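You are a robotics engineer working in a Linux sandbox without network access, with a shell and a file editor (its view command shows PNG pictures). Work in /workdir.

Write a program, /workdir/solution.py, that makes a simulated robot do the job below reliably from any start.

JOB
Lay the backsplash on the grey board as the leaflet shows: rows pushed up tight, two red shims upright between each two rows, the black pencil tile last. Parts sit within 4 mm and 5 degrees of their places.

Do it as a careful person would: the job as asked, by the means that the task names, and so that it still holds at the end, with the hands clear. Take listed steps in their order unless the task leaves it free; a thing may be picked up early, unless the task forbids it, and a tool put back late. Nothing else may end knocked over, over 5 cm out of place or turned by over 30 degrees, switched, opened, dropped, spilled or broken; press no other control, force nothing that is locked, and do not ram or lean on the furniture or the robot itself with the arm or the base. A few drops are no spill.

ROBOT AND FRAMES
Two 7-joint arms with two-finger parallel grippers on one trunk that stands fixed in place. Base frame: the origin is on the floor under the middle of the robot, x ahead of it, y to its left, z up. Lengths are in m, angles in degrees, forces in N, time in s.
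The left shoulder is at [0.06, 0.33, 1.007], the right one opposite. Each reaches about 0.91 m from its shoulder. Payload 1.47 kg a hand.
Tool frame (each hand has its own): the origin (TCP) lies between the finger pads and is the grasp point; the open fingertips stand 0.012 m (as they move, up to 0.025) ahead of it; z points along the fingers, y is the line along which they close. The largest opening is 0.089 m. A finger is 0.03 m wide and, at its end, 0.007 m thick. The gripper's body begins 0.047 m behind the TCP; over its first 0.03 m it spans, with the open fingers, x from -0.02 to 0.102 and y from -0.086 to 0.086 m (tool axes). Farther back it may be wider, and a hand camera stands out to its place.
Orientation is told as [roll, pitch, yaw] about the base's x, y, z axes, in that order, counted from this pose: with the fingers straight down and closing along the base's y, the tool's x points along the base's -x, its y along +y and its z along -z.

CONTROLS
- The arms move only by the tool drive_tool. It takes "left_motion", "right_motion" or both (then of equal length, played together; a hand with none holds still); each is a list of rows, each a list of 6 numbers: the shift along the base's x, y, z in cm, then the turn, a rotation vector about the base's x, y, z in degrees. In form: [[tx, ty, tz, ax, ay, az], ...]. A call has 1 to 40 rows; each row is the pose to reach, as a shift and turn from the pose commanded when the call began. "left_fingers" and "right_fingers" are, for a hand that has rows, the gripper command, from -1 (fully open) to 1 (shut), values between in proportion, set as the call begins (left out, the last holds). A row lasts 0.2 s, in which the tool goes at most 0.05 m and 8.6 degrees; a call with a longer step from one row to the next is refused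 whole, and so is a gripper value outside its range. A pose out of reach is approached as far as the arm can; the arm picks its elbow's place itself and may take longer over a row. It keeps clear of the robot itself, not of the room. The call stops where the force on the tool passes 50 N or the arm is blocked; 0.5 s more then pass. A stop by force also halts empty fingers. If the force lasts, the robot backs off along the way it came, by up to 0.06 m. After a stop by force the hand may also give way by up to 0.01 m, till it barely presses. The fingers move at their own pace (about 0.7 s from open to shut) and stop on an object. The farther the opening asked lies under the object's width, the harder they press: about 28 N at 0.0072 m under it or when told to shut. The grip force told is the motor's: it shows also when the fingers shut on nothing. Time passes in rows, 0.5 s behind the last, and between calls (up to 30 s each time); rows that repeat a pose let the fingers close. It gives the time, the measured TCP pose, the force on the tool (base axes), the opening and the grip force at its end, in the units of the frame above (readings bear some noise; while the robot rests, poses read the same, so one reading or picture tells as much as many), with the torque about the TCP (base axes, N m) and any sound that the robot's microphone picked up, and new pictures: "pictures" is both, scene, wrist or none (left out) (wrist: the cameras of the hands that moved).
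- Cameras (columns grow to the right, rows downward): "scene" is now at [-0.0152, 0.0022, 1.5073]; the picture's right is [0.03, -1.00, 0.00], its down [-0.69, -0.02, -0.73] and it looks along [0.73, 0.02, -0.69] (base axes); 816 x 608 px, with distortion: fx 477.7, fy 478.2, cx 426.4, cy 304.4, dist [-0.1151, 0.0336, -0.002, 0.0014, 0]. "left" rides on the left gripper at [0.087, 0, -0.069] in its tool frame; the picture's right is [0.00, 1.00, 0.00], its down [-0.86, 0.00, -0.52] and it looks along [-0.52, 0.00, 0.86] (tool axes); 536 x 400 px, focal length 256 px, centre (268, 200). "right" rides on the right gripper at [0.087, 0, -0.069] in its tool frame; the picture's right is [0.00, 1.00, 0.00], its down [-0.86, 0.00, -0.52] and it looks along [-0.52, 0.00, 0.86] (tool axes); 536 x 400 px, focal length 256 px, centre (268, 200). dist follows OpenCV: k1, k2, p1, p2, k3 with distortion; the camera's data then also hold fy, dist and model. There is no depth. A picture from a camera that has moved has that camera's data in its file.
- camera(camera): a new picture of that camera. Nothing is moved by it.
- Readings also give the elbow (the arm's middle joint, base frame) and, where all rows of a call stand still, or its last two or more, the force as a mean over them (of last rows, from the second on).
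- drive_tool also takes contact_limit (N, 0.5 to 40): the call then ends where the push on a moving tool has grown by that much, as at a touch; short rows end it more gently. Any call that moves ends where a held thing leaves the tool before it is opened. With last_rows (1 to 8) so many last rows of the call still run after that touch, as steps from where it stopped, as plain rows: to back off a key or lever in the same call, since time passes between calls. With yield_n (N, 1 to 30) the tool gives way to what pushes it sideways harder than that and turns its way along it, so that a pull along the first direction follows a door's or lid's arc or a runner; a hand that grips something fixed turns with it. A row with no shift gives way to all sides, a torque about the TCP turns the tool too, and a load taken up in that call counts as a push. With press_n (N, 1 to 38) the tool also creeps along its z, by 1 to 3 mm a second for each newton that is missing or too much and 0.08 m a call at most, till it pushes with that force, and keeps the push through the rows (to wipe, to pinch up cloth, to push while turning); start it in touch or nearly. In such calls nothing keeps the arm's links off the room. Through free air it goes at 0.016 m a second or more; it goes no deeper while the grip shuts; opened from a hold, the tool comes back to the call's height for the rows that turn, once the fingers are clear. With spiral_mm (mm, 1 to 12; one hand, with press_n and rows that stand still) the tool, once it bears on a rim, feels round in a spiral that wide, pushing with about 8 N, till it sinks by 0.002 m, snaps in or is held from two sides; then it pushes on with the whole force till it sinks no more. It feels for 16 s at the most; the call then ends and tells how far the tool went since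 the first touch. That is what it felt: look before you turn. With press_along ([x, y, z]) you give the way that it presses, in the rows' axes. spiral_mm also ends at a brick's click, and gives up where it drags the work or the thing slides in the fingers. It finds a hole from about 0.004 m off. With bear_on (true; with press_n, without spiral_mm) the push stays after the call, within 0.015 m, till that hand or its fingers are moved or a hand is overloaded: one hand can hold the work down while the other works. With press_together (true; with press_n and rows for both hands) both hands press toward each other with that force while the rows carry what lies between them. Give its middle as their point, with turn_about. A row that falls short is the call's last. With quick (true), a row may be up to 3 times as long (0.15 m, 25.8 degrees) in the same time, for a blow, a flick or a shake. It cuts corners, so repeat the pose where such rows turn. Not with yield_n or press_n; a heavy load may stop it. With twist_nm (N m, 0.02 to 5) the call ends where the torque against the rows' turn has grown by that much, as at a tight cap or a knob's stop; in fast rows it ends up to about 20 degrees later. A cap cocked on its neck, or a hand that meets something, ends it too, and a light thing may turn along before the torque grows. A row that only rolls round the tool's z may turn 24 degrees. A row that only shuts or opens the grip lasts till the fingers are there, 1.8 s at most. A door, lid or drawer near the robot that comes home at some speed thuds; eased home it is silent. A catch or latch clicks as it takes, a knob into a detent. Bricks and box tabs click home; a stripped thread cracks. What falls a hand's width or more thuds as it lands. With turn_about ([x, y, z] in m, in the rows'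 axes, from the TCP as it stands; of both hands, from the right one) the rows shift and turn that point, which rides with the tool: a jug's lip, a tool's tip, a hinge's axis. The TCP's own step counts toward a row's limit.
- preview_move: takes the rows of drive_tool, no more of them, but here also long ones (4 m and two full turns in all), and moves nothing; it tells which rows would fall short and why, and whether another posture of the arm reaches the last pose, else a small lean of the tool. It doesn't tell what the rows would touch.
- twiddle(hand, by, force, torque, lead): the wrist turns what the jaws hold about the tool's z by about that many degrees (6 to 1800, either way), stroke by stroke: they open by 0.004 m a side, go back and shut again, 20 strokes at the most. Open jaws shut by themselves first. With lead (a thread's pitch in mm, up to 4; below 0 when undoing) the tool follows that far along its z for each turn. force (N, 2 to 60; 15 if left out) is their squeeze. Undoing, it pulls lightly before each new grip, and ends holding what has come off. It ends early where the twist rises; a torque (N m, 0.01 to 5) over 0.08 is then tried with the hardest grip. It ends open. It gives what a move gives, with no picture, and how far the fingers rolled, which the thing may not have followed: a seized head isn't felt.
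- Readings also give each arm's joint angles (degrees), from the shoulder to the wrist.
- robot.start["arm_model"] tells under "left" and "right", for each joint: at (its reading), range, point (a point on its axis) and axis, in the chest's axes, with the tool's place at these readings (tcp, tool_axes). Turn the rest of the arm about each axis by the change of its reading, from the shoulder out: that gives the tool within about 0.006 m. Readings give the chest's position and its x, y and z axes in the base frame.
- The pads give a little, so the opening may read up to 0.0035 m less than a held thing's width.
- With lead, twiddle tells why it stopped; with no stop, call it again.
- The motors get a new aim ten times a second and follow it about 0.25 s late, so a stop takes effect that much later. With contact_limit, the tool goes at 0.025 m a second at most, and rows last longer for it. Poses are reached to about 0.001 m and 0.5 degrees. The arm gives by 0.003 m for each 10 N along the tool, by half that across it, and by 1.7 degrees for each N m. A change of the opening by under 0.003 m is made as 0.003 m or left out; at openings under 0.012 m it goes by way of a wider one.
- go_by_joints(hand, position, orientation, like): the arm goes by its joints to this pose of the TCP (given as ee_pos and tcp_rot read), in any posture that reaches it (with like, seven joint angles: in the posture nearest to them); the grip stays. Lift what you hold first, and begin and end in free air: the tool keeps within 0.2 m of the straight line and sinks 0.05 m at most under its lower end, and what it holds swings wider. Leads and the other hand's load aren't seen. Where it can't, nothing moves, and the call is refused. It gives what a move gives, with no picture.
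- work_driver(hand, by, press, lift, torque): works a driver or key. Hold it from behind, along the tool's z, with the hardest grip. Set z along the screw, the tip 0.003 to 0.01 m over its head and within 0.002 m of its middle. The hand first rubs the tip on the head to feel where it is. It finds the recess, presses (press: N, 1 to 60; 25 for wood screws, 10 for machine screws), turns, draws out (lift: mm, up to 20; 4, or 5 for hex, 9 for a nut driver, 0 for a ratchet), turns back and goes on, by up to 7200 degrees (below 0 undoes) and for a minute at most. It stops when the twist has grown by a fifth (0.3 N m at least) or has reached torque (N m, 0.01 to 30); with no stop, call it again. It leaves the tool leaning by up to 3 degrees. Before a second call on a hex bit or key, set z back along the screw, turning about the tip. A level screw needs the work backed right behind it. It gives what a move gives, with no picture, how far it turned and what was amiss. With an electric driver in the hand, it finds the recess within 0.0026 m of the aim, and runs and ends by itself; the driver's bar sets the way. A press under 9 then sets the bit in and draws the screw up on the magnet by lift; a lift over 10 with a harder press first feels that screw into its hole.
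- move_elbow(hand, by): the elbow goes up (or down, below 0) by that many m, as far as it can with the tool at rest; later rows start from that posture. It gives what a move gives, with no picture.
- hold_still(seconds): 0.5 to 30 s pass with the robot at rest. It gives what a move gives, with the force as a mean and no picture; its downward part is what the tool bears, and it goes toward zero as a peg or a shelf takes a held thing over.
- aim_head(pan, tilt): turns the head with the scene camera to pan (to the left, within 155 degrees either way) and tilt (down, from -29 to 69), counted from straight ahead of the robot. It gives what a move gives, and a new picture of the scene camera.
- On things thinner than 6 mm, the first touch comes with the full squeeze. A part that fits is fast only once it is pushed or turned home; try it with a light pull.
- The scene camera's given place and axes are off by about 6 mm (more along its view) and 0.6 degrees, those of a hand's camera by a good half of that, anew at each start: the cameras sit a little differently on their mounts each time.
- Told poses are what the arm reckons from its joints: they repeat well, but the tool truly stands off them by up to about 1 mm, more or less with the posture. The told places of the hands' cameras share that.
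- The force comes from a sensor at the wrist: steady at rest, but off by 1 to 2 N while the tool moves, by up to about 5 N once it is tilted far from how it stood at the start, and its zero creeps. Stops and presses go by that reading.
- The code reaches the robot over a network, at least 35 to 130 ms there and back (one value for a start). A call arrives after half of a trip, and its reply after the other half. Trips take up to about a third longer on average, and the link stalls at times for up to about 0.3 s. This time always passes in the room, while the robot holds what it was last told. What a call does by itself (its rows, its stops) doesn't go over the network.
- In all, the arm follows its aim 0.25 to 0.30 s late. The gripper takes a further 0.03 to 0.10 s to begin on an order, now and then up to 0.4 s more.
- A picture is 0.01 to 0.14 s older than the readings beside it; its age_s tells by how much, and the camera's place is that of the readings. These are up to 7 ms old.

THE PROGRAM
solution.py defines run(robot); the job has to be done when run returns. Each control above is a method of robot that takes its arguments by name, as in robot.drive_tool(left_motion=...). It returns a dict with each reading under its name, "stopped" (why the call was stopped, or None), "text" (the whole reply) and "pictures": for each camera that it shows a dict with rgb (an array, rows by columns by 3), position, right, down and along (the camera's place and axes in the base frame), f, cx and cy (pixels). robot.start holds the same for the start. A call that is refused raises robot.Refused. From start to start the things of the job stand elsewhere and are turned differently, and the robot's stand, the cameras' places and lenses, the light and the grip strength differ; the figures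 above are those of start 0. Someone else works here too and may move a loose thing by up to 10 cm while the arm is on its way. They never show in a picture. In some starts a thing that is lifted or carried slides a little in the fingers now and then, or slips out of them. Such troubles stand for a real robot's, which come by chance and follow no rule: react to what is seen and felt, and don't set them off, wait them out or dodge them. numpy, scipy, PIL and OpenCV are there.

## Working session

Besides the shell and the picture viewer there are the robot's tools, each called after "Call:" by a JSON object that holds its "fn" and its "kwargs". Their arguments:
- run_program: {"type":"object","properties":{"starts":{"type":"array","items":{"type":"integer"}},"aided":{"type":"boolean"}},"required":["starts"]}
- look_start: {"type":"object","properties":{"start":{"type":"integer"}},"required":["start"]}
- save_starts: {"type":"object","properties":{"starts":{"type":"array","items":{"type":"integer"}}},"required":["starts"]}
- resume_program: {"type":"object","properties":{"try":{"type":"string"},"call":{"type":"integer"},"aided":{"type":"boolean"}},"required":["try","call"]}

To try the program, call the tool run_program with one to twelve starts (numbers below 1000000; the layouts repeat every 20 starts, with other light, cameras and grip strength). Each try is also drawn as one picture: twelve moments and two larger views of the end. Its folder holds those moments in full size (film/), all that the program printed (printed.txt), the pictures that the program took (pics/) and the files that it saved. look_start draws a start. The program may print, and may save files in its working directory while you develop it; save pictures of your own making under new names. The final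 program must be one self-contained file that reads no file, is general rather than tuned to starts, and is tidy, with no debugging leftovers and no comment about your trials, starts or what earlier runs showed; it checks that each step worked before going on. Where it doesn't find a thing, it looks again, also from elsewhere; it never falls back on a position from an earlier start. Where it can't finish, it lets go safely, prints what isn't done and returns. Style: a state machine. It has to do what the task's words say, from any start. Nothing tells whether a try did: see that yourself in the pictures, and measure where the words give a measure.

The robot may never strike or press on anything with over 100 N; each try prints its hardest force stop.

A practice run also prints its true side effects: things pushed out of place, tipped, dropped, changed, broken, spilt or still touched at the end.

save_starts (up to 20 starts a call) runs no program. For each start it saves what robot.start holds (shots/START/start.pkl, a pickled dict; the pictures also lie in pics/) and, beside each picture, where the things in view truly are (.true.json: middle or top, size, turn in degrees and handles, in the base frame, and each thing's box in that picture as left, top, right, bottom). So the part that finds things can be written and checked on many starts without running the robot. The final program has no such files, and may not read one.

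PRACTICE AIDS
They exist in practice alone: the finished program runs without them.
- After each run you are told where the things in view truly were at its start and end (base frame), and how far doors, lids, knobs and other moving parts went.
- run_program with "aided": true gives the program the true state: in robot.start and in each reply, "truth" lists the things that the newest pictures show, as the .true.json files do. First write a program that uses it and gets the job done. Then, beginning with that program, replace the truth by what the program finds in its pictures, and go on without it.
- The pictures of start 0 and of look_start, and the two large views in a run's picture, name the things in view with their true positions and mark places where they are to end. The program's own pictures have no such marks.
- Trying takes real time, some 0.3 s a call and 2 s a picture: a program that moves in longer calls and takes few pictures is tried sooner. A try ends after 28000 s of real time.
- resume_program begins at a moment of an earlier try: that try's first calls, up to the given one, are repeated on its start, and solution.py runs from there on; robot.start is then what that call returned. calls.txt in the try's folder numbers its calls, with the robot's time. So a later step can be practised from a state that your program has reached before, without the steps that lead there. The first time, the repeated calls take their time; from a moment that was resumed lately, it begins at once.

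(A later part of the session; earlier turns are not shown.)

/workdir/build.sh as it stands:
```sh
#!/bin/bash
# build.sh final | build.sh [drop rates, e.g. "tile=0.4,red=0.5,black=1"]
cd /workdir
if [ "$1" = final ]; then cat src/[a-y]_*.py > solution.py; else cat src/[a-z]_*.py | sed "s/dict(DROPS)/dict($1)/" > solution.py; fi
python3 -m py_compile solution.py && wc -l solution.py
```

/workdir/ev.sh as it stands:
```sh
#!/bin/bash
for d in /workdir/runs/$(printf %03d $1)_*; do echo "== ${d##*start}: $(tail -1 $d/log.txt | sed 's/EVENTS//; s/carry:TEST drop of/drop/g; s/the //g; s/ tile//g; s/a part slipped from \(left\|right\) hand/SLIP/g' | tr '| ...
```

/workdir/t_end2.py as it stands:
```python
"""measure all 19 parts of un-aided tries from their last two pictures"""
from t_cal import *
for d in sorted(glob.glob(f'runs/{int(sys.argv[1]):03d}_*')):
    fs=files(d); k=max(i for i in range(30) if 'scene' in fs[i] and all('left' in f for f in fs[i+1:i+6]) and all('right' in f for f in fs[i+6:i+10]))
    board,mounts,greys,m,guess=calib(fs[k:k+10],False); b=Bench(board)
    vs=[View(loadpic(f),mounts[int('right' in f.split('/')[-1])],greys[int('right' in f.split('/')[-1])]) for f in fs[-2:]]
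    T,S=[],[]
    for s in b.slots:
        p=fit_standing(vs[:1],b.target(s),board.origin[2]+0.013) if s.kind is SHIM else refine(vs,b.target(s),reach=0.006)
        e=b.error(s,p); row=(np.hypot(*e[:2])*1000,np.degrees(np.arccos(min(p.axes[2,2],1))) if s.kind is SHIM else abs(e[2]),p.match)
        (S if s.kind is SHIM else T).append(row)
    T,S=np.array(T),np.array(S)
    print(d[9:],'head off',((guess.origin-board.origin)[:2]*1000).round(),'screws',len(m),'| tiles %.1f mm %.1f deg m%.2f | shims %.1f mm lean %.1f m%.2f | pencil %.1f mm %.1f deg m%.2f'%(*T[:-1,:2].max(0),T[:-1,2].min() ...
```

Call:
{"fn": "run_program", "kwargs": {"starts": [58,66,45,47,59,50], "aided": true}}

```text
start 58: the program ran to its end; ended at 1738 s after 729 calls; force stops 0; side effects: none; picture: runs/040_start58/film.png
truly, at the start (base frame, m): white tile middle [0.328, 0.273, 0.745], turned -12.0 degrees; green tile middle [0.356, -0.233, 0.745], turned -20.0 degrees; blue half tile middle [0.461, -0.22, 0.745], turned 2.0 degrees; green half tile middle [0.462, 0.438, 0.745], turned -5.0 degrees; white tile middle [0.499, 0.358, 0.745], turned 15.0 degrees; white tile middle [0.36, 0.457, 0.745], turned 4.0 degrees; tile shim middle [0.615, 0.412, 0.764], turned -90.0 degrees; tile shim middle [0.615, -0.168, 0.764], turned -90.0 degrees; blue tile middle [0.478, -0.355, 0.745], turned 13.0 degrees; white tile middle [0.328, 0.355, 0.745], turned 4.0 degrees; green half tile middle [0.549, -0.221, 0.745], turned 3.0 degrees; tile shim middle [0.615, 0.35, 0.764], turned -90.0 degrees; tile shim middle [0.615, -0.23, 0.764], turned -90.0 degrees; white half tile middle [0.555, 0.48, 0.745], turned 21.0 degrees; blue tile middle [0.342, -0.357, 0.745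], turned 19.0 degrees; white tile middle [0.497, 0.246, 0.745], turned 8.0 degrees
truly, at the end (base frame, m): white tile middle [0.345, 0.14, 0.756], turned -90.0 degrees; green tile middle [0.345, 0.033, 0.756], turned 90.0 degrees; blue half tile middle [0.345, -0.051, 0.756], turned 90.0 degrees; green half tile middle [0.399, 0.17, 0.756], turned -90.0 degrees; white tile middle [0.399, 0.086, 0.756], turned -90.0 degrees; white tile middle [0.453, 0.033, 0.756], turned -90.0 degrees; tile shim middle [0.372, 0.169, 0.771], turned -90.0 degrees; tile shim middle [0.372, -0.051, 0.771], turned -90.0 degrees; blue tile middle [0.453, 0.142, 0.756], turned 90.0 degrees; white tile middle [0.399, -0.023, 0.756], turned -90.0 degrees; green half tile middle [0.453, -0.05, 0.756], turned 90.0 degrees; tile shim middle [0.481, 0.17, 0.771], turned -90.0 degrees; tile shim middle [0.426, -0.051, 0.771], turned 90.0 degrees; white half tile middle [0.508, 0.169, 0.756], turned -90.0 degrees; blue tile middle [0.507, 0.087, 0.756], turned 90.0 degrees; white tile middle [0.508, -0.023, 0.756], turned -90.0 degrees
The backsplash is laid.
calls 729 t 1737.8 setbacks 8

start 66: the program ran to its end; ended at 1558 s after 605 calls; force stops 0; side effects: none; picture: runs/040_start66/film.png
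truly, at the start (base frame, m): white tile middle [0.498, 0.183, 0.745], turned 0.0 degrees; green tile middle [0.517, -0.338, 0.745], turned 2.0 degrees; blue half tile middle [0.616, -0.332, 0.745], turned -83.0 degrees; green half tile middle [0.582, 0.387, 0.745], turned -17.0 degrees; white tile middle [0.667, 0.264, 0.745], turned 4.0 degrees; white tile middle [0.478, 0.379, 0.745], turned -166.0 degrees; tile shim middle [0.765, 0.312, 0.764], turned -90.0 degrees; tile shim middle [0.765, -0.268, 0.764], turned -90.0 degrees; blue tile middle [0.668, -0.436, 0.745], turned 0.0 degrees; white tile middle [0.521, 0.261, 0.745], turned -9.0 degrees; green half tile middle [0.693, -0.337, 0.745], turned -148.0 degrees; tile shim middle [0.765, 0.25, 0.764], turned -90.0 degrees; tile shim middle [0.765, -0.33, 0.764], turned -90.0 degrees; white half tile middle [0.695, 0.366, 0.745], turned 6.0 degrees; blue tile middle [0.539, -0.476, 0.745], turned -25.0 degrees; white tile middle [0.679, 0.166, 0.745], turned -2.0 degrees
truly, at the end (base frame, m): white tile middle [0.495, 0.041, 0.756], turned -90.0 degrees; green tile middle [0.495, -0.067, 0.756], turned 90.0 degrees; blue half tile middle [0.495, -0.15, 0.756], turned 0.0 degrees; green half tile middle [0.549, 0.07, 0.756], turned -90.0 degrees; white tile middle [0.603, -0.068, 0.756], turned -90.0 degrees; white tile middle [0.658, -0.123, 0.756], turned 90.0 degrees; tile shim middle [0.522, 0.069, 0.771], turned -90.0 degrees; tile shim middle [0.522, -0.151, 0.771], turned -90.0 degrees; blue tile middle [0.603, 0.042, 0.756], turned 90.0 degrees; white tile middle [0.549, -0.014, 0.756], turned -90.0 degrees; green half tile middle [0.603, -0.149, 0.756], turned -90.0 degrees; tile shim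 middle [0.576, 0.07, 0.771], turned -90.0 degrees; tile shim middle [0.631, -0.15, 0.771], turned 90.0 degrees; white half tile middle [0.658, 0.07, 0.756], turned -90.0 degrees; blue tile middle [0.657, -0.012, 0.756], turned 90.0 degrees; white tile middle [0.549, -0.123, 0.756], turned -90.0 degrees
The backsplash is laid.
calls 605 t 1557.5 setbacks 6

start 45: the program ran to its end; ended at 1816 s after 714 calls; force stops 0; side effects: none; picture: runs/040_start45/film.png
truly, at the start (base frame, m): white tile middle [0.484, 0.155, 0.745], turned -3.0 degrees; green tile middle [0.497, -0.327, 0.745], turned 153.0 degrees; blue half tile middle [0.609, -0.29, 0.745], turned 3.0 degrees; green half tile middle [0.614, 0.336, 0.745], turned -5.0 degrees; white tile middle [0.63, 0.255, 0.745], turned 12.0 degrees; white tile middle [0.508, 0.388, 0.745], turned -14.0 degrees; tile shim middle [0.765, 0.312, 0.764], turned -90.0 degrees; tile shim middle [0.765, -0.268, 0.764], turned -90.0 degrees; blue tile middle [0.661, -0.45, 0.745], turned -12.0 degrees; white tile middle [0.498, 0.264, 0.745], turned 5.0 degrees; green half tile middle [0.68, -0.359, 0.745], turned -1.0 degrees; tile shim middle [0.765, 0.25, 0.764], turned -90.0 degrees; tile shim middle [0.765, -0.33, 0.764], turned -90.0 degrees; white half tile middle [0.688, 0.354, 0.745], turned -7.0 degrees; blue tile middle [0.521, -0.468, 0.745], turned 19.0 degrees; white tile middle [0.646, 0.163, 0.745], turned 0.0 degrees
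truly, at the end (base frame, m): white tile middle [0.658, -0.121, 0.756], turned -90.0 degrees; green tile middle [0.495, -0.068, 0.756], turned -90.0 degrees; blue half tile middle [0.495, -0.151, 0.756], turned 90.0 degrees; green half tile middle [0.549, 0.07, 0.756], turned -90.0 degrees; white tile middle [0.551, -0.011, 0.756], turned -90.0 degrees; white tile middle [0.605, -0.067, 0.756], turned -89.0 degrees; tile shim middle [0.522, 0.069, 0.771], turned -90.0 degrees; tile shim middle [0.576, -0.15, 0.771], turned 90.0 degrees; blue tile middle [0.603, 0.043, 0.756], turned 90.0 degrees; white tile middle [0.549, -0.123, 0.756], turned -90.0 degrees; green half tile middle [0.603, -0.151, 0.756], turned 90.0 degrees; tile shim middle [0.631, 0.07, 0.771], turned -90.0 degrees; tile shim middle [0.522, -0.15, 0.771], turned -90.0 degrees; white half tile middle [0.658, 0.07, 0.756], turned -90.0 degrees; blue tile middle [0.657, -0.012, 0.756], turned 90.0 degrees; white tile middle [0.495, 0.042, 0.756], turned -90.0 degrees
The backsplash is laid.
calls 714 t 1816.1 setbacks 8

start 47: the program ran to its end; ended at 1579 s after 628 calls; force stops 0; side effects: none; picture: runs/040_start47/film.png
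truly, at the start (base frame, m): white tile middle [0.434, 0.222, 0.745], turned -4.0 degrees; green tile middle [0.446, -0.262, 0.745], turned 24.0 degrees; blue half tile middle [0.554, -0.255, 0.745], turned 29.0 degrees; green half tile middle [0.553, 0.393, 0.745], turned 16.0 degrees; white tile middle [0.593, 0.314, 0.745], turned 0.0 degrees; white tile middle [0.441, 0.394, 0.745], turned -2.0 degrees; tile shim middle [0.715, 0.362, 0.764], turned -90.0 degrees; tile shim middle [0.715, -0.218, 0.764], turned -90.0 degrees; blue tile middle [0.618, -0.402, 0.745], turned 20.0 degrees; white tile middle [0.465, 0.322, 0.745], turned 0.0 degrees; green half tile middle [0.632, -0.263, 0.745], turned -7.0 degrees; tile shim middle [0.715, 0.3, 0.764], turned -90.0 degrees; tile shim middle [0.715, -0.28, 0.764], turned -90.0 degrees; white half tile middle [0.654, 0.385, 0.745], turned -14.0 degrees; blue tile middle [0.461, -0.367, 0.745], turned 7.0 degrees; white tile middle [0.594, 0.218, 0.745], turned -25.0 degrees
truly, at the end (base frame, m): white tile middle [0.445, 0.093, 0.756], turned -90.0 degrees; green tile middle [0.445, -0.019, 0.756], turned 90.0 degrees; blue half tile middle [0.445, -0.101, 0.756], turned 90.0 degrees; green half tile middle [0.499, 0.12, 0.756], turned -90.0 degrees; white tile middle [0.554, -0.017, 0.756], turned -90.0 degrees; white tile middle [0.608, -0.073, 0.756], turned -90.0 degrees; tile shim middle [0.581, 0.12, 0.771], turned -90.0 degrees; tile shim middle [0.472, -0.1, 0.771], turned 90.0 degrees; blue tile middle [0.607, 0.037, 0.756], turned 90.0 degrees; white tile middle [0.499, 0.038, 0.756], turned -90.0 degrees; green half tile middle [0.553, -0.101, 0.756], turned 90.0 degrees; tile shim middle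 [0.472, 0.119, 0.771], turned -90.0 degrees; tile shim middle [0.526, -0.099, 0.771], turned -90.0 degrees; white half tile middle [0.608, 0.12, 0.756], turned -90.0 degrees; blue tile middle [0.553, 0.093, 0.756], turned 90.0 degrees; white tile middle [0.499, -0.073, 0.756], turned -90.0 degrees
The backsplash is laid.
calls 628 t 1578.5 setbacks 6

start 59: the program ran to its end; ended at 1523 s after 614 calls; force stops 0; side effects: none; picture: runs/040_start59/film.png
truly, at the start (base frame, m): white tile middle [0.471, 0.163, 0.745], turned 1.0 degrees; green tile middle [0.507, -0.302, 0.745], turned -10.0 degrees; blue half tile middle [0.616, -0.311, 0.745], turned 6.0 degrees; green half tile middle [0.619, 0.369, 0.745], turned 2.0 degrees; white tile middle [0.625, 0.252, 0.745], turned -4.0 degrees; white tile middle [0.5, 0.375, 0.745], turned 16.0 degrees; tile shim middle [0.765, 0.312, 0.764], turned -90.0 degrees; tile shim middle [0.765, -0.268, 0.764], turned -90.0 degrees; blue tile middle [0.661, -0.423, 0.745], turned 12.0 degrees; white tile middle [0.482, 0.273, 0.745], turned 13.0 degrees; green half tile middle [0.696, -0.324, 0.745], turned 21.0 degrees; tile shim middle [0.765, 0.25, 0.764], turned -90.0 degrees; tile shim middle [0.765, -0.33, 0.764], turned -90.0 degrees; white half tile middle [0.685, 0.381, 0.745], turned 0.0 degrees; blue tile middle [0.513, -0.455, 0.745], turned 11.0 degrees; white tile middle [0.613, 0.143, 0.745], turned -4.0 degrees
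truly, at the end (base frame, m): white tile middle [0.549, -0.013, 0.756], turned -90.0 degrees; green tile middle [0.495, -0.066, 0.756], turned 90.0 degrees; blue half tile middle [0.495, -0.15, 0.756], turned 90.0 degrees; green half tile middle [0.549, 0.07, 0.756], turned -90.0 degrees; white tile middle [0.495, 0.043, 0.756], turned -90.0 degrees; white tile middle [0.603, -0.069, 0.756], turned -91.0 degrees; tile shim middle [0.631, 0.071, 0.771], turned -90.0 degrees; tile shim middle [0.522, -0.151, 0.771], turned -90.0 degrees; blue tile middle [0.603, 0.043, 0.756], turned 90.0 degrees; white tile middle [0.549, -0.123, 0.756], turned -90.0 degrees; green half tile middle [0.603, -0.15, 0.756], turned 90.0 degrees; tile shim middle [0.522, 0.07, 0.771], turned -90.0 degrees; tile shim middle [0.576, -0.151, 0.771], turned -90.0 degrees; white half tile middle [0.658, 0.07, 0.756], turned -90.0 degrees; blue tile middle [0.657, -0.012, 0.756], turned 89.0 degrees; white tile middle [0.658, -0.123, 0.756], turned -90.0 degrees
The backsplash is laid.
calls 614 t 1522.5 setbacks 7

start 50: the program ran to its end; ended at 1758 s after 686 calls; force stops 0; side effects: none; picture: runs/040_start50/film.png
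truly, at the start (base frame, m): white tile middle [0.437, 0.275, 0.745], turned 12.0 degrees; green tile middle [0.42, -0.245, 0.745], turned 0.0 degrees; blue half tile middle [0.549, -0.244, 0.745], turned 2.0 degrees; green half tile middle [0.549, 0.456, 0.745], turned -12.0 degrees; white tile middle [0.579, 0.363, 0.745], turned 13.0 degrees; white tile middle [0.423, 0.448, 0.745], turned 7.0 degrees; tile shim middle [0.715, 0.412, 0.764], turned -90.0 degrees; tile shim middle [0.715, -0.168, 0.764], turned -90.0 degrees; blue tile middle [0.591, -0.312, 0.745], turned -1.0 degrees; white tile middle [0.449, 0.353, 0.745], turned -3.0 degrees; green half tile middle [0.644, -0.234, 0.745], turned -6.0 degrees; tile shim middle [0.715, 0.35, 0.764], turned -90.0 degrees; tile shim middle [0.715, -0.23, 0.764], turned -90.0 degrees; white half tile middle [0.645, 0.486, 0.745], turned -13.0 degrees; blue tile middle [0.431, -0.36, 0.745], turned 13.0 degrees; white tile middle [0.596, 0.255, 0.745], turned -12.0 degrees
truly, at the end (base frame, m): white tile middle [0.445, 0.142, 0.756], turned -90.0 degrees; green tile middle [0.445, 0.033, 0.756], turned 90.0 degrees; blue half tile middle [0.445, -0.051, 0.756], turned 90.0 degrees; green half tile middle [0.499, 0.169, 0.756], turned -90.0 degrees; white tile middle [0.499, 0.087, 0.756], turned -90.0 degrees; white tile middle [0.554, 0.032, 0.756], turned -90.0 degrees; tile shim middle [0.581, 0.17, 0.771], turned 90.0 degrees; tile shim middle [0.472, -0.05, 0.771], turned 90.0 degrees; blue tile middle [0.553, 0.143, 0.756], turned 90.0 degrees; white tile middle [0.499, -0.023, 0.756], turned -90.0 degrees; green half tile middle [0.553, -0.051, 0.756], turned 0.0 degrees; tile shim middle [0.526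, 0.17, 0.771], turned 90.0 degrees; tile shim middle [0.526, -0.051, 0.771], turned 90.0 degrees; white half tile middle [0.608, 0.17, 0.756], turned -90.0 degrees; blue tile middle [0.607, 0.088, 0.756], turned 90.0 degrees; white tile middle [0.608, -0.023, 0.756], turned -90.0 degrees
The backsplash is laid.
calls 686 t 1757.5 setbacks 6
```

```bash
cd /workdir; mkdir -p old/src_040 && cp src/* old/src_040/; ./ev.sh 40; python3 t_end2.py 40 2>&1 | tail -8; ./build.sh "tile=0.15,red=0.4,black=0.5"
```

```text
== 45:  25:grip:fingers missed blue half|76:SHIFT|149:carry:TEST beside|165:FREE|177:PARK|203:STAND_UP|236:carry:TEST rack tip|249:SHIFT|255:SHIFT|283:PARK|299:PARK|313:STAND_UP|385:carry:right arm fell short of its aim|390:PARK|415:carry:TEST beside|484:SHIFT|(moreSHIFT )| 533:carry:TEST beside|548:FREE|(morePARK )| 574:STAND_UP|603:carry:right arm fell short of its aim|604:park:right arm fell short of its aim|654:STAND_UP|690:FREE|
== 47:  132:carry:TEST beside|151:PARK|193:STAND_UP|224:carry:TEST beside|279:SHIFT|300:carry:SLIP|326:SHIFT|345:carry:TEST beside|363:PARK|378:PARK|401:STAND_UP|432:carry:TEST rack shove|480:carry:SLIP|520:SHIFT|580:CENTRE|591:CENTRE|603:FREE|
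== 50:  37:SHIFT|137:carry:TEST beside|155:PARK|172:STAND_UP|203:carry:TEST beside|218:FREE|228:PARK|242:STAND_UP|330:carry:TEST beside|345:FREE|356:PARK|372:STAND_UP|403:carry:TEST beside|418:FREE|428:PARK|(morePARK )| 463:STAND_UP|549:carry:TEST rack tip|(moreSTAND_UP )| 623:carry:TEST beside|
== 58:  72:SHIFT|96:SHIFT|102:SHIFT|128:SHIFT|(moreSHIFT )| 192:carry:TEST rack both|203:approach:shim is not where it was|214:FREE|223:PARK|225:FREE|227:grip:fingers met something beside shim|243:FREE|254:PARK|275:STAND_UP|307:carry:TEST rack shove|425:carry:TEST beside|436:FREE|438:grip:fingers met something beside shim|(moreFREE )| 450:grip:fingers met something beside shim|469:PARK|484:PARK|501:STAND_UP|640:carry:TEST rack shove|665:CENTRE|719:SHIFT|
== 59:  40:carry:SLIP|67:SHIFT|115:SHIFT|155:carry:SLIP|216:carry:SLIP|232:PARK|240:CENTRE|251:SHIFT|288:SHIFT|(moreSHIFT )| 325:carry:left arm fell short of its aim|326:park:left arm fell short of its aim|346:PARK|361:STAND_UP|434:FREE|454:carry:SLIP|500:carry:TEST rack tip|513:PARK|529:PARK|543:STAND_UP|
== 66:  52:SHIFT|101:SHIFT|131:SHIFT|150:carry:TEST rack shove|181:carry:TEST beside|191:FREE|200:PARK|207:FREE|217:PARK|233:STAND_UP|245:CENTRE|315:SHIFT|336:carry:TEST rack both|355:PARK|372:STAND_UP|402:carry:right arm fell short of its aim|403:park:right arm fell short of its aim|(moreSHIFT )| 522:carry:TEST beside|576:CENTRE|
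start45 head off [25.  1.] screws 36 | tiles 2.2 mm 0.7 deg m0.68 | shims 1.0 mm lean 3.2 m0.68 | pencil 1.1 mm 0.0 deg m0.83
start47 head off [-2. -0.] screws 36 | tiles 2.8 mm 0.6 deg m0.71 | shims 1.4 mm lean 1.8 m0.68 | pencil 0.3 mm 0.0 deg m0.80
start50 head off [18. -9.] screws 36 | tiles 3.4 mm 0.5 deg m0.73 | shims 1.0 mm lean 1.3 m1.00 | pencil 0.6 mm 0.0 deg m0.89
start58 head off [8. 2.] screws 36 | tiles 3.4 mm 0.5 deg m0.70 | shims 1.4 mm lean 2.2 m0.66 | pencil 0.6 mm 0.0 deg m0.88
start59 head off [ 6. -9.] screws 36 | tiles 3.5 mm 0.8 deg m0.70 | shims 1.1 mm lean 1.2 m0.95 | pencil 0.2 mm 0.0 deg m0.95
start66 head off [14. -5.] screws 36 | tiles 2.9 mm 0.8 deg m0.69 | shims 2.0 mm lean 2.5 m0.66 | pencil 0.7 mm 0.1 deg m0.88
1990 solution.py
```

Call:
{"fn": "run_program", "kwargs": {"starts": [41,44,52,53,55,57], "aided": true}}

```text
start 41: the program ran to its end; ended at 1354 s after 543 calls; force stops 0; side effects: none; picture: runs/041_start41/film.png
truly, at the start (base frame, m): white tile middle [0.34, 0.329, 0.745], turned -8.0 degrees; green tile middle [0.321, -0.18, 0.745], turned 0.0 degrees; blue half tile middle [0.417, -0.204, 0.745], turned -88.0 degrees; green half tile middle [0.46, 0.49, 0.745], turned -2.0 degrees; white tile middle [0.483, 0.414, 0.745], turned -2.0 degrees; white tile middle [0.359, 0.538, 0.745], turned 19.0 degrees; tile shim middle [0.615, 0.462, 0.764], turned -90.0 degrees; tile shim middle [0.615, -0.118, 0.764], turned -90.0 degrees; blue tile middle [0.516, -0.288, 0.745], turned 11.0 degrees; white tile middle [0.322, 0.41, 0.745], turned 6.0 degrees; green half tile middle [0.512, -0.203, 0.745], turned 159.0 degrees; tile shim middle [0.615, 0.4, 0.764], turned -90.0 degrees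; tile shim middle [0.615, -0.18, 0.764], turned -90.0 degrees; white half tile middle [0.546, 0.51, 0.745], turned 4.0 degrees; blue tile middle [0.332, -0.291, 0.745], turned 11.0 degrees; white tile middle [0.495, 0.321, 0.745], turned 14.0 degrees
truly, at the end (base frame, m): white tile middle [0.508, 0.027, 0.756], turned -90.0 degrees; green tile middle [0.345, 0.083, 0.756], turned 90.0 degrees; blue half tile middle [0.345, 0.0, 0.756], turned 0.0 degrees; green half tile middle [0.399, 0.219, 0.756], turned -90.0 degrees; white tile middle [0.399, 0.028, 0.756], turned -90.0 degrees; white tile middle [0.454, 0.082, 0.756], turned -90.0 degrees; tile shim middle [0.481, 0.221, 0.771], turned -90.0 degrees; tile shim middle [0.372, 0.0, 0.771], turned -90.0 degrees; blue tile middle [0.453, 0.192, 0.756], turned 90.0 degrees; white tile middle [0.399, 0.136, 0.756], turned -90.0 degrees; green half tile middle [0.453, 0.0, 0.756], turned -90.0 degrees; tile shim middle [0.426, 0.22, 0.771], turned -90.0 degrees; tile shim middle [0.426, 0.001, 0.771], turned -90.0 degrees; white half tile middle [0.508, 0.22, 0.756], turned -90.0 degrees; blue tile middle [0.507, 0.137, 0.756], turned 90.0 degrees; white tile middle [0.345, 0.192, 0.756], turned -90.0 degrees
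The backsplash is laid.
calls 543 t 1353.6 setbacks 6

start 44: the program ran to its end; ended at 2749 s after 969 calls; force stops 0; side effects: none; picture: runs/041_start44/film.png
truly, at the start (base frame, m): white tile middle [0.351, 0.124, 0.745], turned -2.0 degrees; green tile middle [0.347, -0.367, 0.745], turned -21.0 degrees; blue half tile middle [0.47, -0.372, 0.745], turned 5.0 degrees; green half tile middle [0.446, 0.294, 0.745], turned 20.0 degrees; white tile middle [0.499, 0.203, 0.745], turned 2.0 degrees; white tile middle [0.328, 0.315, 0.745], turned -16.0 degrees; tile shim middle [0.615, 0.262, 0.764], turned -90.0 degrees; tile shim middle [0.615, -0.318, 0.764], turned -90.0 degrees; blue tile middle [0.519, -0.504, 0.745], turned 2.0 degrees; white tile middle [0.34, 0.21, 0.745], turned -3.0 degrees; green half tile middle [0.545, -0.422, 0.745], turned -17.0 degrees; tile shim middle [0.615, 0.2, 0.764], turned -90.0 degrees; tile shim middle [0.615, -0.38, 0.764], turned -90.0 degrees; white half tile middle [0.526, 0.282, 0.745], turned 6.0 degrees; blue tile middle [0.372, -0.474, 0.745], turned -8.0 degrees; white tile middle [0.517, 0.095, 0.745], turned 2.0 degrees
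truly, at the end (base frame, m): white tile middle [0.345, -0.008, 0.756], turned -90.0 degrees; green tile middle [0.345, -0.117, 0.756], turned 90.0 degrees; blue half tile middle [0.345, -0.201, 0.756], turned 90.0 degrees; green half tile middle [0.399, 0.02, 0.756], turned -90.0 degrees; white tile middle [0.399, -0.173, 0.756], turned -90.0 degrees; white tile middle [0.455, -0.117, 0.756], turned -90.0 degrees; tile shim middle [0.481, 0.021, 0.771], turned -90.0 degrees; tile shim middle [0.372, -0.2, 0.771], turned -90.0 degrees; blue tile middle [0.51, -0.062, 0.756], turned 90.0 degrees; white tile middle [0.4, -0.063, 0.756], turned -89.0 degrees; green half tile middle [0.453, -0.201, 0.756], turned 90.0 degrees; tile shim middle [0.426, 0.019, 0.771], turned -90.0 degrees; tile shim middle [0.426, -0.2, 0.771], turned -90.0 degrees; white half tile middle [0.508, 0.02, 0.756], turned -180.0 degrees; blue tile middle [0.453, -0.008, 0.756], turned 90.0 degrees; white tile middle [0.508, -0.173, 0.756], turned -90.0 degrees
Not done: the pencil tile of row 5 at +0 mm is missing.
calls 969 t 2748.7 setbacks 31

start 52: the program ran to its end; ended at 1525 s after 633 calls; force stops 0; side effects: none; picture: runs/041_start52/film.png
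truly, at the start (base frame, m): white tile middle [0.442, 0.287, 0.745], turned 1.0 degrees; green tile middle [0.434, -0.22, 0.745], turned -6.0 degrees; blue half tile middle [0.563, -0.232, 0.745], turned -144.0 degrees; green half tile middle [0.563, 0.429, 0.745], turned -30.0 degrees; white tile middle [0.596, 0.353, 0.745], turned -2.0 degrees; white tile middle [0.458, 0.476, 0.745], turned -2.0 degrees; tile shim middle [0.715, -0.168, 0.764], turned -90.0 degrees; blue tile middle [0.589, -0.35, 0.745], turned 9.0 degrees; white tile middle [0.455, 0.393, 0.745], turned 8.0 degrees; green half tile middle [0.651, -0.255, 0.745], turned -3.0 degrees; tile shim middle [0.715, 0.35, 0.764], turned -90.0 degrees; tile shim middle [0.715, -0.23, 0.764], turned -90.0 degrees; white half tile middle [0.656, 0.48, 0.745], turned 0.0 degrees; blue tile middle [0.433, -0.324, 0.745], turned -38.0 degrees; white tile middle [0.566, 0.265, 0.745], turned -7.0 degrees; tile shim middle [0.715, 0.288, 0.764], turned -90.0 degrees
truly, at the end (base frame, m): white tile middle [0.445, 0.142, 0.756], turned -90.0 degrees; green tile middle [0.445, 0.034, 0.756], turned 90.0 degrees; blue half tile middle [0.445, -0.051, 0.756], turned 0.0 degrees; green half tile middle [0.499, 0.17, 0.756], turned -90.0 degrees; white tile middle [0.498, 0.086, 0.756], turned -90.0 degrees; white tile middle [0.608, -0.023, 0.756], turned -90.0 degrees; tile shim middle [0.581, 0.17, 0.771], turned 90.0 degrees; tile shim middle [0.472, -0.051, 0.771], turned -90.0 degrees; blue tile middle [0.553, 0.143, 0.756], turned 90.0 degrees; white tile middle [0.554, 0.031, 0.756], turned -90.0 degrees; green half tile middle [0.553, -0.051, 0.756], turned 90.0 degrees; tile shim middle [0.526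, 0.17, 0.771], turned -90.0 degrees; tile shim middle [0.526, -0.051, 0.771], turned -90.0 degrees; white half tile middle [0.608, 0.17, 0.756], turned -90.0 degrees; blue tile middle [0.607, 0.088, 0.756], turned 90.0 degrees; white tile middle [0.499, -0.023, 0.756], turned -90.0 degrees
The backsplash is laid.
calls 633 t 1525.2 setbacks 7

start 53: the program ran to its end; ended at 1394 s after 557 calls; force stops 0; side effects: none; picture: runs/041_start53/film.png
truly, at the start (base frame, m): white tile middle [0.433, 0.223, 0.745], turned -5.0 degrees; green tile middle [0.42, -0.291, 0.745], turned 1.0 degrees; blue half tile middle [0.525, -0.291, 0.745], turned 0.0 degrees; green half tile middle [0.564, 0.417, 0.745], turned -1.0 degrees; white tile middle [0.588, 0.31, 0.745], turned -2.0 degrees; white tile middle [0.441, 0.426, 0.745], turned 8.0 degrees; tile shim middle [0.715, -0.218, 0.764], turned -90.0 degrees; blue tile middle [0.602, -0.374, 0.745], turned 2.0 degrees; white tile middle [0.431, 0.322, 0.745], turned -33.0 degrees; green half tile middle [0.644, -0.297, 0.745], turned -4.0 degrees; tile shim middle [0.715, 0.3, 0.764], turned -90.0 degrees; tile shim middle [0.715, -0.28, 0.764], turned -90.0 degrees; white half tile middle [0.654, 0.419, 0.745], turned 26.0 degrees; blue tile middle [0.475, -0.378, 0.745], turned -27.0 degrees; white tile middle [0.57, 0.215, 0.745], turned -5.0 degrees; tile shim middle [0.715, 0.238, 0.764], turned -90.0 degrees
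truly, at the end (base frame, m): white tile middle [0.445, 0.091, 0.756], turned -90.0 degrees; green tile middle [0.445, -0.019, 0.756], turned 90.0 degrees; blue half tile middle [0.445, -0.1, 0.756], turned 90.0 degrees; green half tile middle [0.499, 0.12, 0.756], turned -90.0 degrees; white tile middle [0.499, 0.036, 0.756], turned -89.0 degrees; white tile middle [0.608, -0.073, 0.756], turned -90.0 degrees; tile shim middle [0.581, 0.12, 0.771], turned -90.0 degrees; tile shim middle [0.472, -0.101, 0.771], turned -90.0 degrees; blue tile middle [0.553, 0.092, 0.756], turned 90.0 degrees; white tile middle [0.554, -0.019, 0.756], turned -90.0 degrees; green half tile middle [0.553, -0.1, 0.756], turned 90.0 degrees; tile shim middle [0.526, 0.12, 0.771], turned -90.0 degrees; tile shim middle [0.526, -0.101, 0.771], turned 90.0 degrees; white half tile middle [0.608, 0.12, 0.756], turned -90.0 degrees; blue tile middle [0.607, 0.037, 0.756], turned 90.0 degrees; white tile middle [0.499, -0.073, 0.756], turned -90.0 degrees
The backsplash is laid.
calls 557 t 1393.8 setbacks 4

start 55: the program ran to its end; ended at 1474 s after 589 calls; force stops 0; side effects: none; picture: runs/041_start55/film.png
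truly, at the start (base frame, m): white tile middle [0.404, 0.22, 0.745], turned -4.0 degrees; green tile middle [0.372, -0.261, 0.745], turned 4.0 degrees; blue half tile middle [0.511, -0.284, 0.745], turned -9.0 degrees; green half tile middle [0.512, 0.433, 0.745], turned -1.0 degrees; white tile middle [0.563, 0.308, 0.745], turned 4.0 degrees; white tile middle [0.396, 0.404, 0.745], turned -7.0 degrees; tile shim middle [0.665, 0.362, 0.764], turned -90.0 degrees; tile shim middle [0.665, -0.218, 0.764], turned -90.0 degrees; blue tile middle [0.535, -0.395, 0.745], turned 22.0 degrees; white tile middle [0.381, 0.318, 0.745], turned -5.0 degrees; green half tile middle [0.597, -0.26, 0.745], turned 6.0 degrees; tile shim middle [0.665, 0.3, 0.764], turned -90.0 degrees; tile shim middle [0.665, -0.28, 0.764], turned -90.0 degrees; white half tile middle [0.583, 0.387, 0.745], turned 2.0 degrees; blue tile middle [0.402, -0.404, 0.745], turned 6.0 degrees; white tile middle [0.551, 0.198, 0.745], turned -1.0 degrees
truly, at the end (base frame, m): white tile middle [0.395, 0.092, 0.756], turned -90.0 degrees; green tile middle [0.395, -0.018, 0.756], turned 90.0 degrees; blue half tile middle [0.395, -0.1, 0.756], turned 90.0 degrees; green half tile middle [0.449, 0.12, 0.756], turned -90.0 degrees; white tile middle [0.449, -0.072, 0.756], turned -90.0 degrees; white tile middle [0.505, -0.018, 0.756], turned -90.0 degrees; tile shim middle [0.531, 0.12, 0.771], turned -90.0 degrees; tile shim middle [0.422, -0.1, 0.771], turned -90.0 degrees; blue tile middle [0.557, 0.039, 0.756], turned 90.0 degrees; white tile middle [0.45, 0.037, 0.756], turned -89.0 degrees; green half tile middle [0.503, -0.1, 0.756], turned 90.0 degrees; tile shim middle [0.476, 0.12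, 0.771], turned -90.0 degrees; tile shim middle [0.476, -0.1, 0.771], turned 90.0 degrees; white half tile middle [0.558, 0.12, 0.756], turned -90.0 degrees; blue tile middle [0.503, 0.093, 0.756], turned 90.0 degrees; white tile middle [0.558, -0.072, 0.756], turned -90.0 degrees
The backsplash is laid.
calls 589 t 1473.5 setbacks 7

start 57: the program ran to its end; ended at 1533 s after 633 calls; force stops 0; side effects: none; picture: runs/041_start57/film.png
truly, at the start (base frame, m): white tile middle [0.349, 0.111, 0.745], turned 2.0 degrees; green tile middle [0.353, -0.365, 0.745], turned -14.0 degrees; blue half tile middle [0.466, -0.399, 0.745], turned 8.0 degrees; green half tile middle [0.461, 0.336, 0.745], turned 5.0 degrees; white tile middle [0.523, 0.216, 0.745], turned 7.0 degrees; white tile middle [0.364, 0.323, 0.745], turned 4.0 degrees; tile shim middle [0.615, 0.262, 0.764], turned -90.0 degrees; tile shim middle [0.615, -0.318, 0.764], turned -90.0 degrees; blue tile middle [0.515, -0.484, 0.745], turned 19.0 degrees; white tile middle [0.336, 0.204, 0.745], turned 10.0 degrees; green half tile middle [0.461, -0.321, 0.745], turned -3.0 degrees; tile shim middle [0.615, 0.2, 0.764], turned -90.0 degrees; tile shim middle [0.615, -0.38, 0.764], turned -90.0 degrees; white half tile middle [0.539, 0.336, 0.745], turned -33.0 degrees; blue tile middle [0.344, -0.47, 0.745], turned 35.0 degrees; white tile middle [0.494, 0.145, 0.745], turned 0.0 degrees
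truly, at the end (base frame, m): white tile middle [0.508, -0.173, 0.756], turned -90.0 degrees; green tile middle [0.345, -0.118, 0.756], turned 90.0 degrees; blue half tile middle [0.345, -0.2, 0.756], turned 90.0 degrees; green half tile middle [0.399, 0.02, 0.756], turned -90.0 degrees; white tile middle [0.4, -0.063, 0.756], turned -91.0 degrees; white tile middle [0.454, -0.118, 0.756], turned -92.0 degrees; tile shim middle [0.481, 0.02, 0.771], turned -90.0 degrees; tile shim middle [0.372, -0.2, 0.771], turned 90.0 degrees; blue tile middle [0.453, -0.008, 0.756], turned 89.0 degrees; white tile middle [0.345, -0.007, 0.756], turned -90.0 degrees; green half tile middle [0.453, -0.201, 0.756], turned 90.0 degrees; tile shim middle [0.426, 0.02, 0.771], turned -90.0 degrees; tile shim middle [0.426, -0.201, 0.771], turned -90.0 degrees; white half tile middle [0.508, 0.02, 0.756], turned -90.0 degrees; blue tile middle [0.507, -0.063, 0.756], turned 90.0 degrees; white tile middle [0.399, -0.173, 0.756], turned -90.0 degrees
The backsplash is laid.
calls 633 t 1533.2 setbacks 6
```

```bash
cd /workdir && ./ev.sh 41; grep -n "examined\|SETBACK\|^FREE\|^GRIP \[\(None\|penc\)\|^PARK\|^SURVEY\|seen pencil" runs/041_start44/log.txt | sed -n 8,50p | cut -c1-220
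```

```text
== 41:  40:drop white|55:PARK|118:drop white|133:PARK|164:SHIFT|238:SHIFT|324:drop white half|361:SHIFT|391:drop shim|410:PARK|427:STAND_UP|458:drop shim|502:drop pencil|518:PARK|
== 44:  38:SHIFT|89:drop green half|114:SHIFT|292:drop white half|308:PARK|327:SHIFT|334:FREE|418:drop pencil|433:PARK|448:set_down:pencil did not find batten|455:PARK|469:set_down:pencil did not find batten|474:PARK|488:set_down:pencil did not find batten|(morePARK )| 507:set_down:pencil did not find batten|(moreset_down:pencil did not find batten )| 968:PARK|
== 52:  26:carry:SLIP|41:PARK|59:SHIFT|122:SHIFT|163:drop shim|181:PARK|204:STAND_UP|258:carry:SLIP|270:park:SLIP|284:carry:SLIP|321:SHIFT|405:SHIFT|(moreSHIFT )| 456:drop shim|474:PARK|491:STAND_UP|521:drop shim|539:PARK|(morePARK )| 577:STAND_UP|
== 53:  38:SHIFT|43:grip:fingers met something beside white|68:SHIFT|117:SHIFT|176:drop shim|194:PARK|209:STAND_UP|258:SHIFT|(moreSHIFT )| 309:drop shim|327:PARK|341:STAND_UP|500:drop pencil|516:PARK|524:SHIFT|
== 55:  84:drop green half|123:SHIFT|131:drop white|146:PARK|176:drop shim|186:approach:shim is not where it was|205:PARK|212:stand_up:fingers missed shim|232:PARK|246:STAND_UP|338:SHIFT|344:SHIFT|380:drop shim|399:PARK|414:STAND_UP|451:drop white half|479:FREE|498:SHIFT|
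== 57:  54:drop green|67:SHIFT|127:drop white|140:SHIFT|169:drop shim|187:PARK|207:STAND_UP|218:SHIFT|360:SHIFT|424:drop shim|437:approach:shim is not where it was|455:FREE|465:PARK|482:STAND_UP|(moreSHIFT )| 523:drop shim|541:PARK|555:PARK|573:STAND_UP|609:FREE|
649:FREE [white tile of row 4 at -82 mm]
816:  seen pencil tile uvh [  94.8 -182.1   -3. ] rpy [  0.    0.  -10.2] m1.00 ('right', array([-10.1,   0. ,   0. ]), np.float64(0.013000000000000001))
817:GRIP [pencil tile of row 5 at +0 mm]
824:  SETBACK TEST drop of pencil tile
834:  examined [ 202. -272.    5.] -> ('pencil tile uvh [ 214.8 -240.    13.2] rpy [-0.4 -3.8 68.3] m0.73', (0.269, 0.016, 0.016)) | TRUE 
838:  seen pencil tile uvh [ 214.9 -240.1   13.2] rpy [-0.4 -3.8 68.5] m0.84 ('right', array([68.5,  3.8,  0.4]), 0.018)
839:GRIP [None]
843:PARK [None]
876:  seen pencil tile uvh [ 135.  -430.8   -3. ] rpy [0.  0.  0.3] m0.87 ('right', array([0.3, 0. , 0. ]), 0.018)
877:GRIP [pencil tile of row 5 at +0 mm]
892:  SETBACK the pencil tile did not find the batten
896:PARK [pencil tile of row 5 at +0 mm]
906:  seen pencil tile uvh [ 135.  -429.9   -3. ] rpy [0. 0. 0.] m0.87 ('right', array([0., 0., 0.]), 0.018)
907:GRIP [pencil tile of row 5 at +0 mm]
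922:  SETBACK the pencil tile did not find the batten
924:PARK [pencil tile of row 5 at +0 mm]
934:  seen pencil tile uvh [ 135.  -430.7   -3. ] rpy [0.  0.  0.1] m0.87 ('right', array([0.2, 0. , 0. ]), 0.018)
935:GRIP [pencil tile of row 5 at +0 mm]
950:  SETBACK the pencil tile did not find the batten
952:PARK [pencil tile of row 5 at +0 mm]
962:  seen pencil tile uvh [ 135.  -430.6   -3. ] rpy [0.  0.  0.2] m0.87 ('right', array([0.2, 0. , 0. ]), 0.018)
963:GRIP [pencil tile of row 5 at +0 mm]
978:  SETBACK the pencil tile did not find the batten
980:PARK [pencil tile of row 5 at +0 mm]
990:  seen pencil tile uvh [ 135.  -430.4   -3. ] rpy [0.  0.  0.2] m0.87 ('right', array([0.3, 0. , 0. ]), 0.018)
991:GRIP [pencil tile of row 5 at +0 mm]
1006:  SETBACK the pencil tile did not find the batten
1008:PARK [pencil tile of row 5 at +0 mm]
1018:  seen pencil tile uvh [ 135.  -430.9   -3. ] rpy [0. 0. 0.] m0.87 ('right', array([0.1, 0. , 0. ]), 0.018)
1019:GRIP [pencil tile of row 5 at +0 mm]
1034:  SETBACK the pencil tile did not find the batten
1036:PARK [pencil tile of row 5 at +0 mm]
1046:  seen pencil tile uvh [ 135.  -430.8   -3. ] rpy [0.  0.  0.1] m0.87 ('right', array([0.2, 0. , 0. ]), 0.018)
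1047:GRIP [pencil tile of row 5 at +0 mm]
1062:  SETBACK the pencil tile did not find the batten
1064:PARK [pencil tile of row 5 at +0 mm]
1074:  seen pencil tile uvh [ 135.  -430.3   -3. ] rpy [ 0.   0.  -0.2] m0.87 ('right', array([-0.2,  0. ,  0. ]), 0.018)
1075:GRIP [pencil tile of row 5 at +0 mm]
1090:  SETBACK the pencil tile did not find the batten
1092:PARK [pencil tile of row 5 at +0 mm]
1102:  seen pencil tile uvh [ 135.  -430.1   -3. ] rpy [0.  0.  0.1] m0.87 ('right', array([0.2, 0. , 0. ]), 0.018)
1103:GRIP [pencil tile of row 5 at +0 mm]
1118:  SETBACK the pencil tile did not find the batten
```

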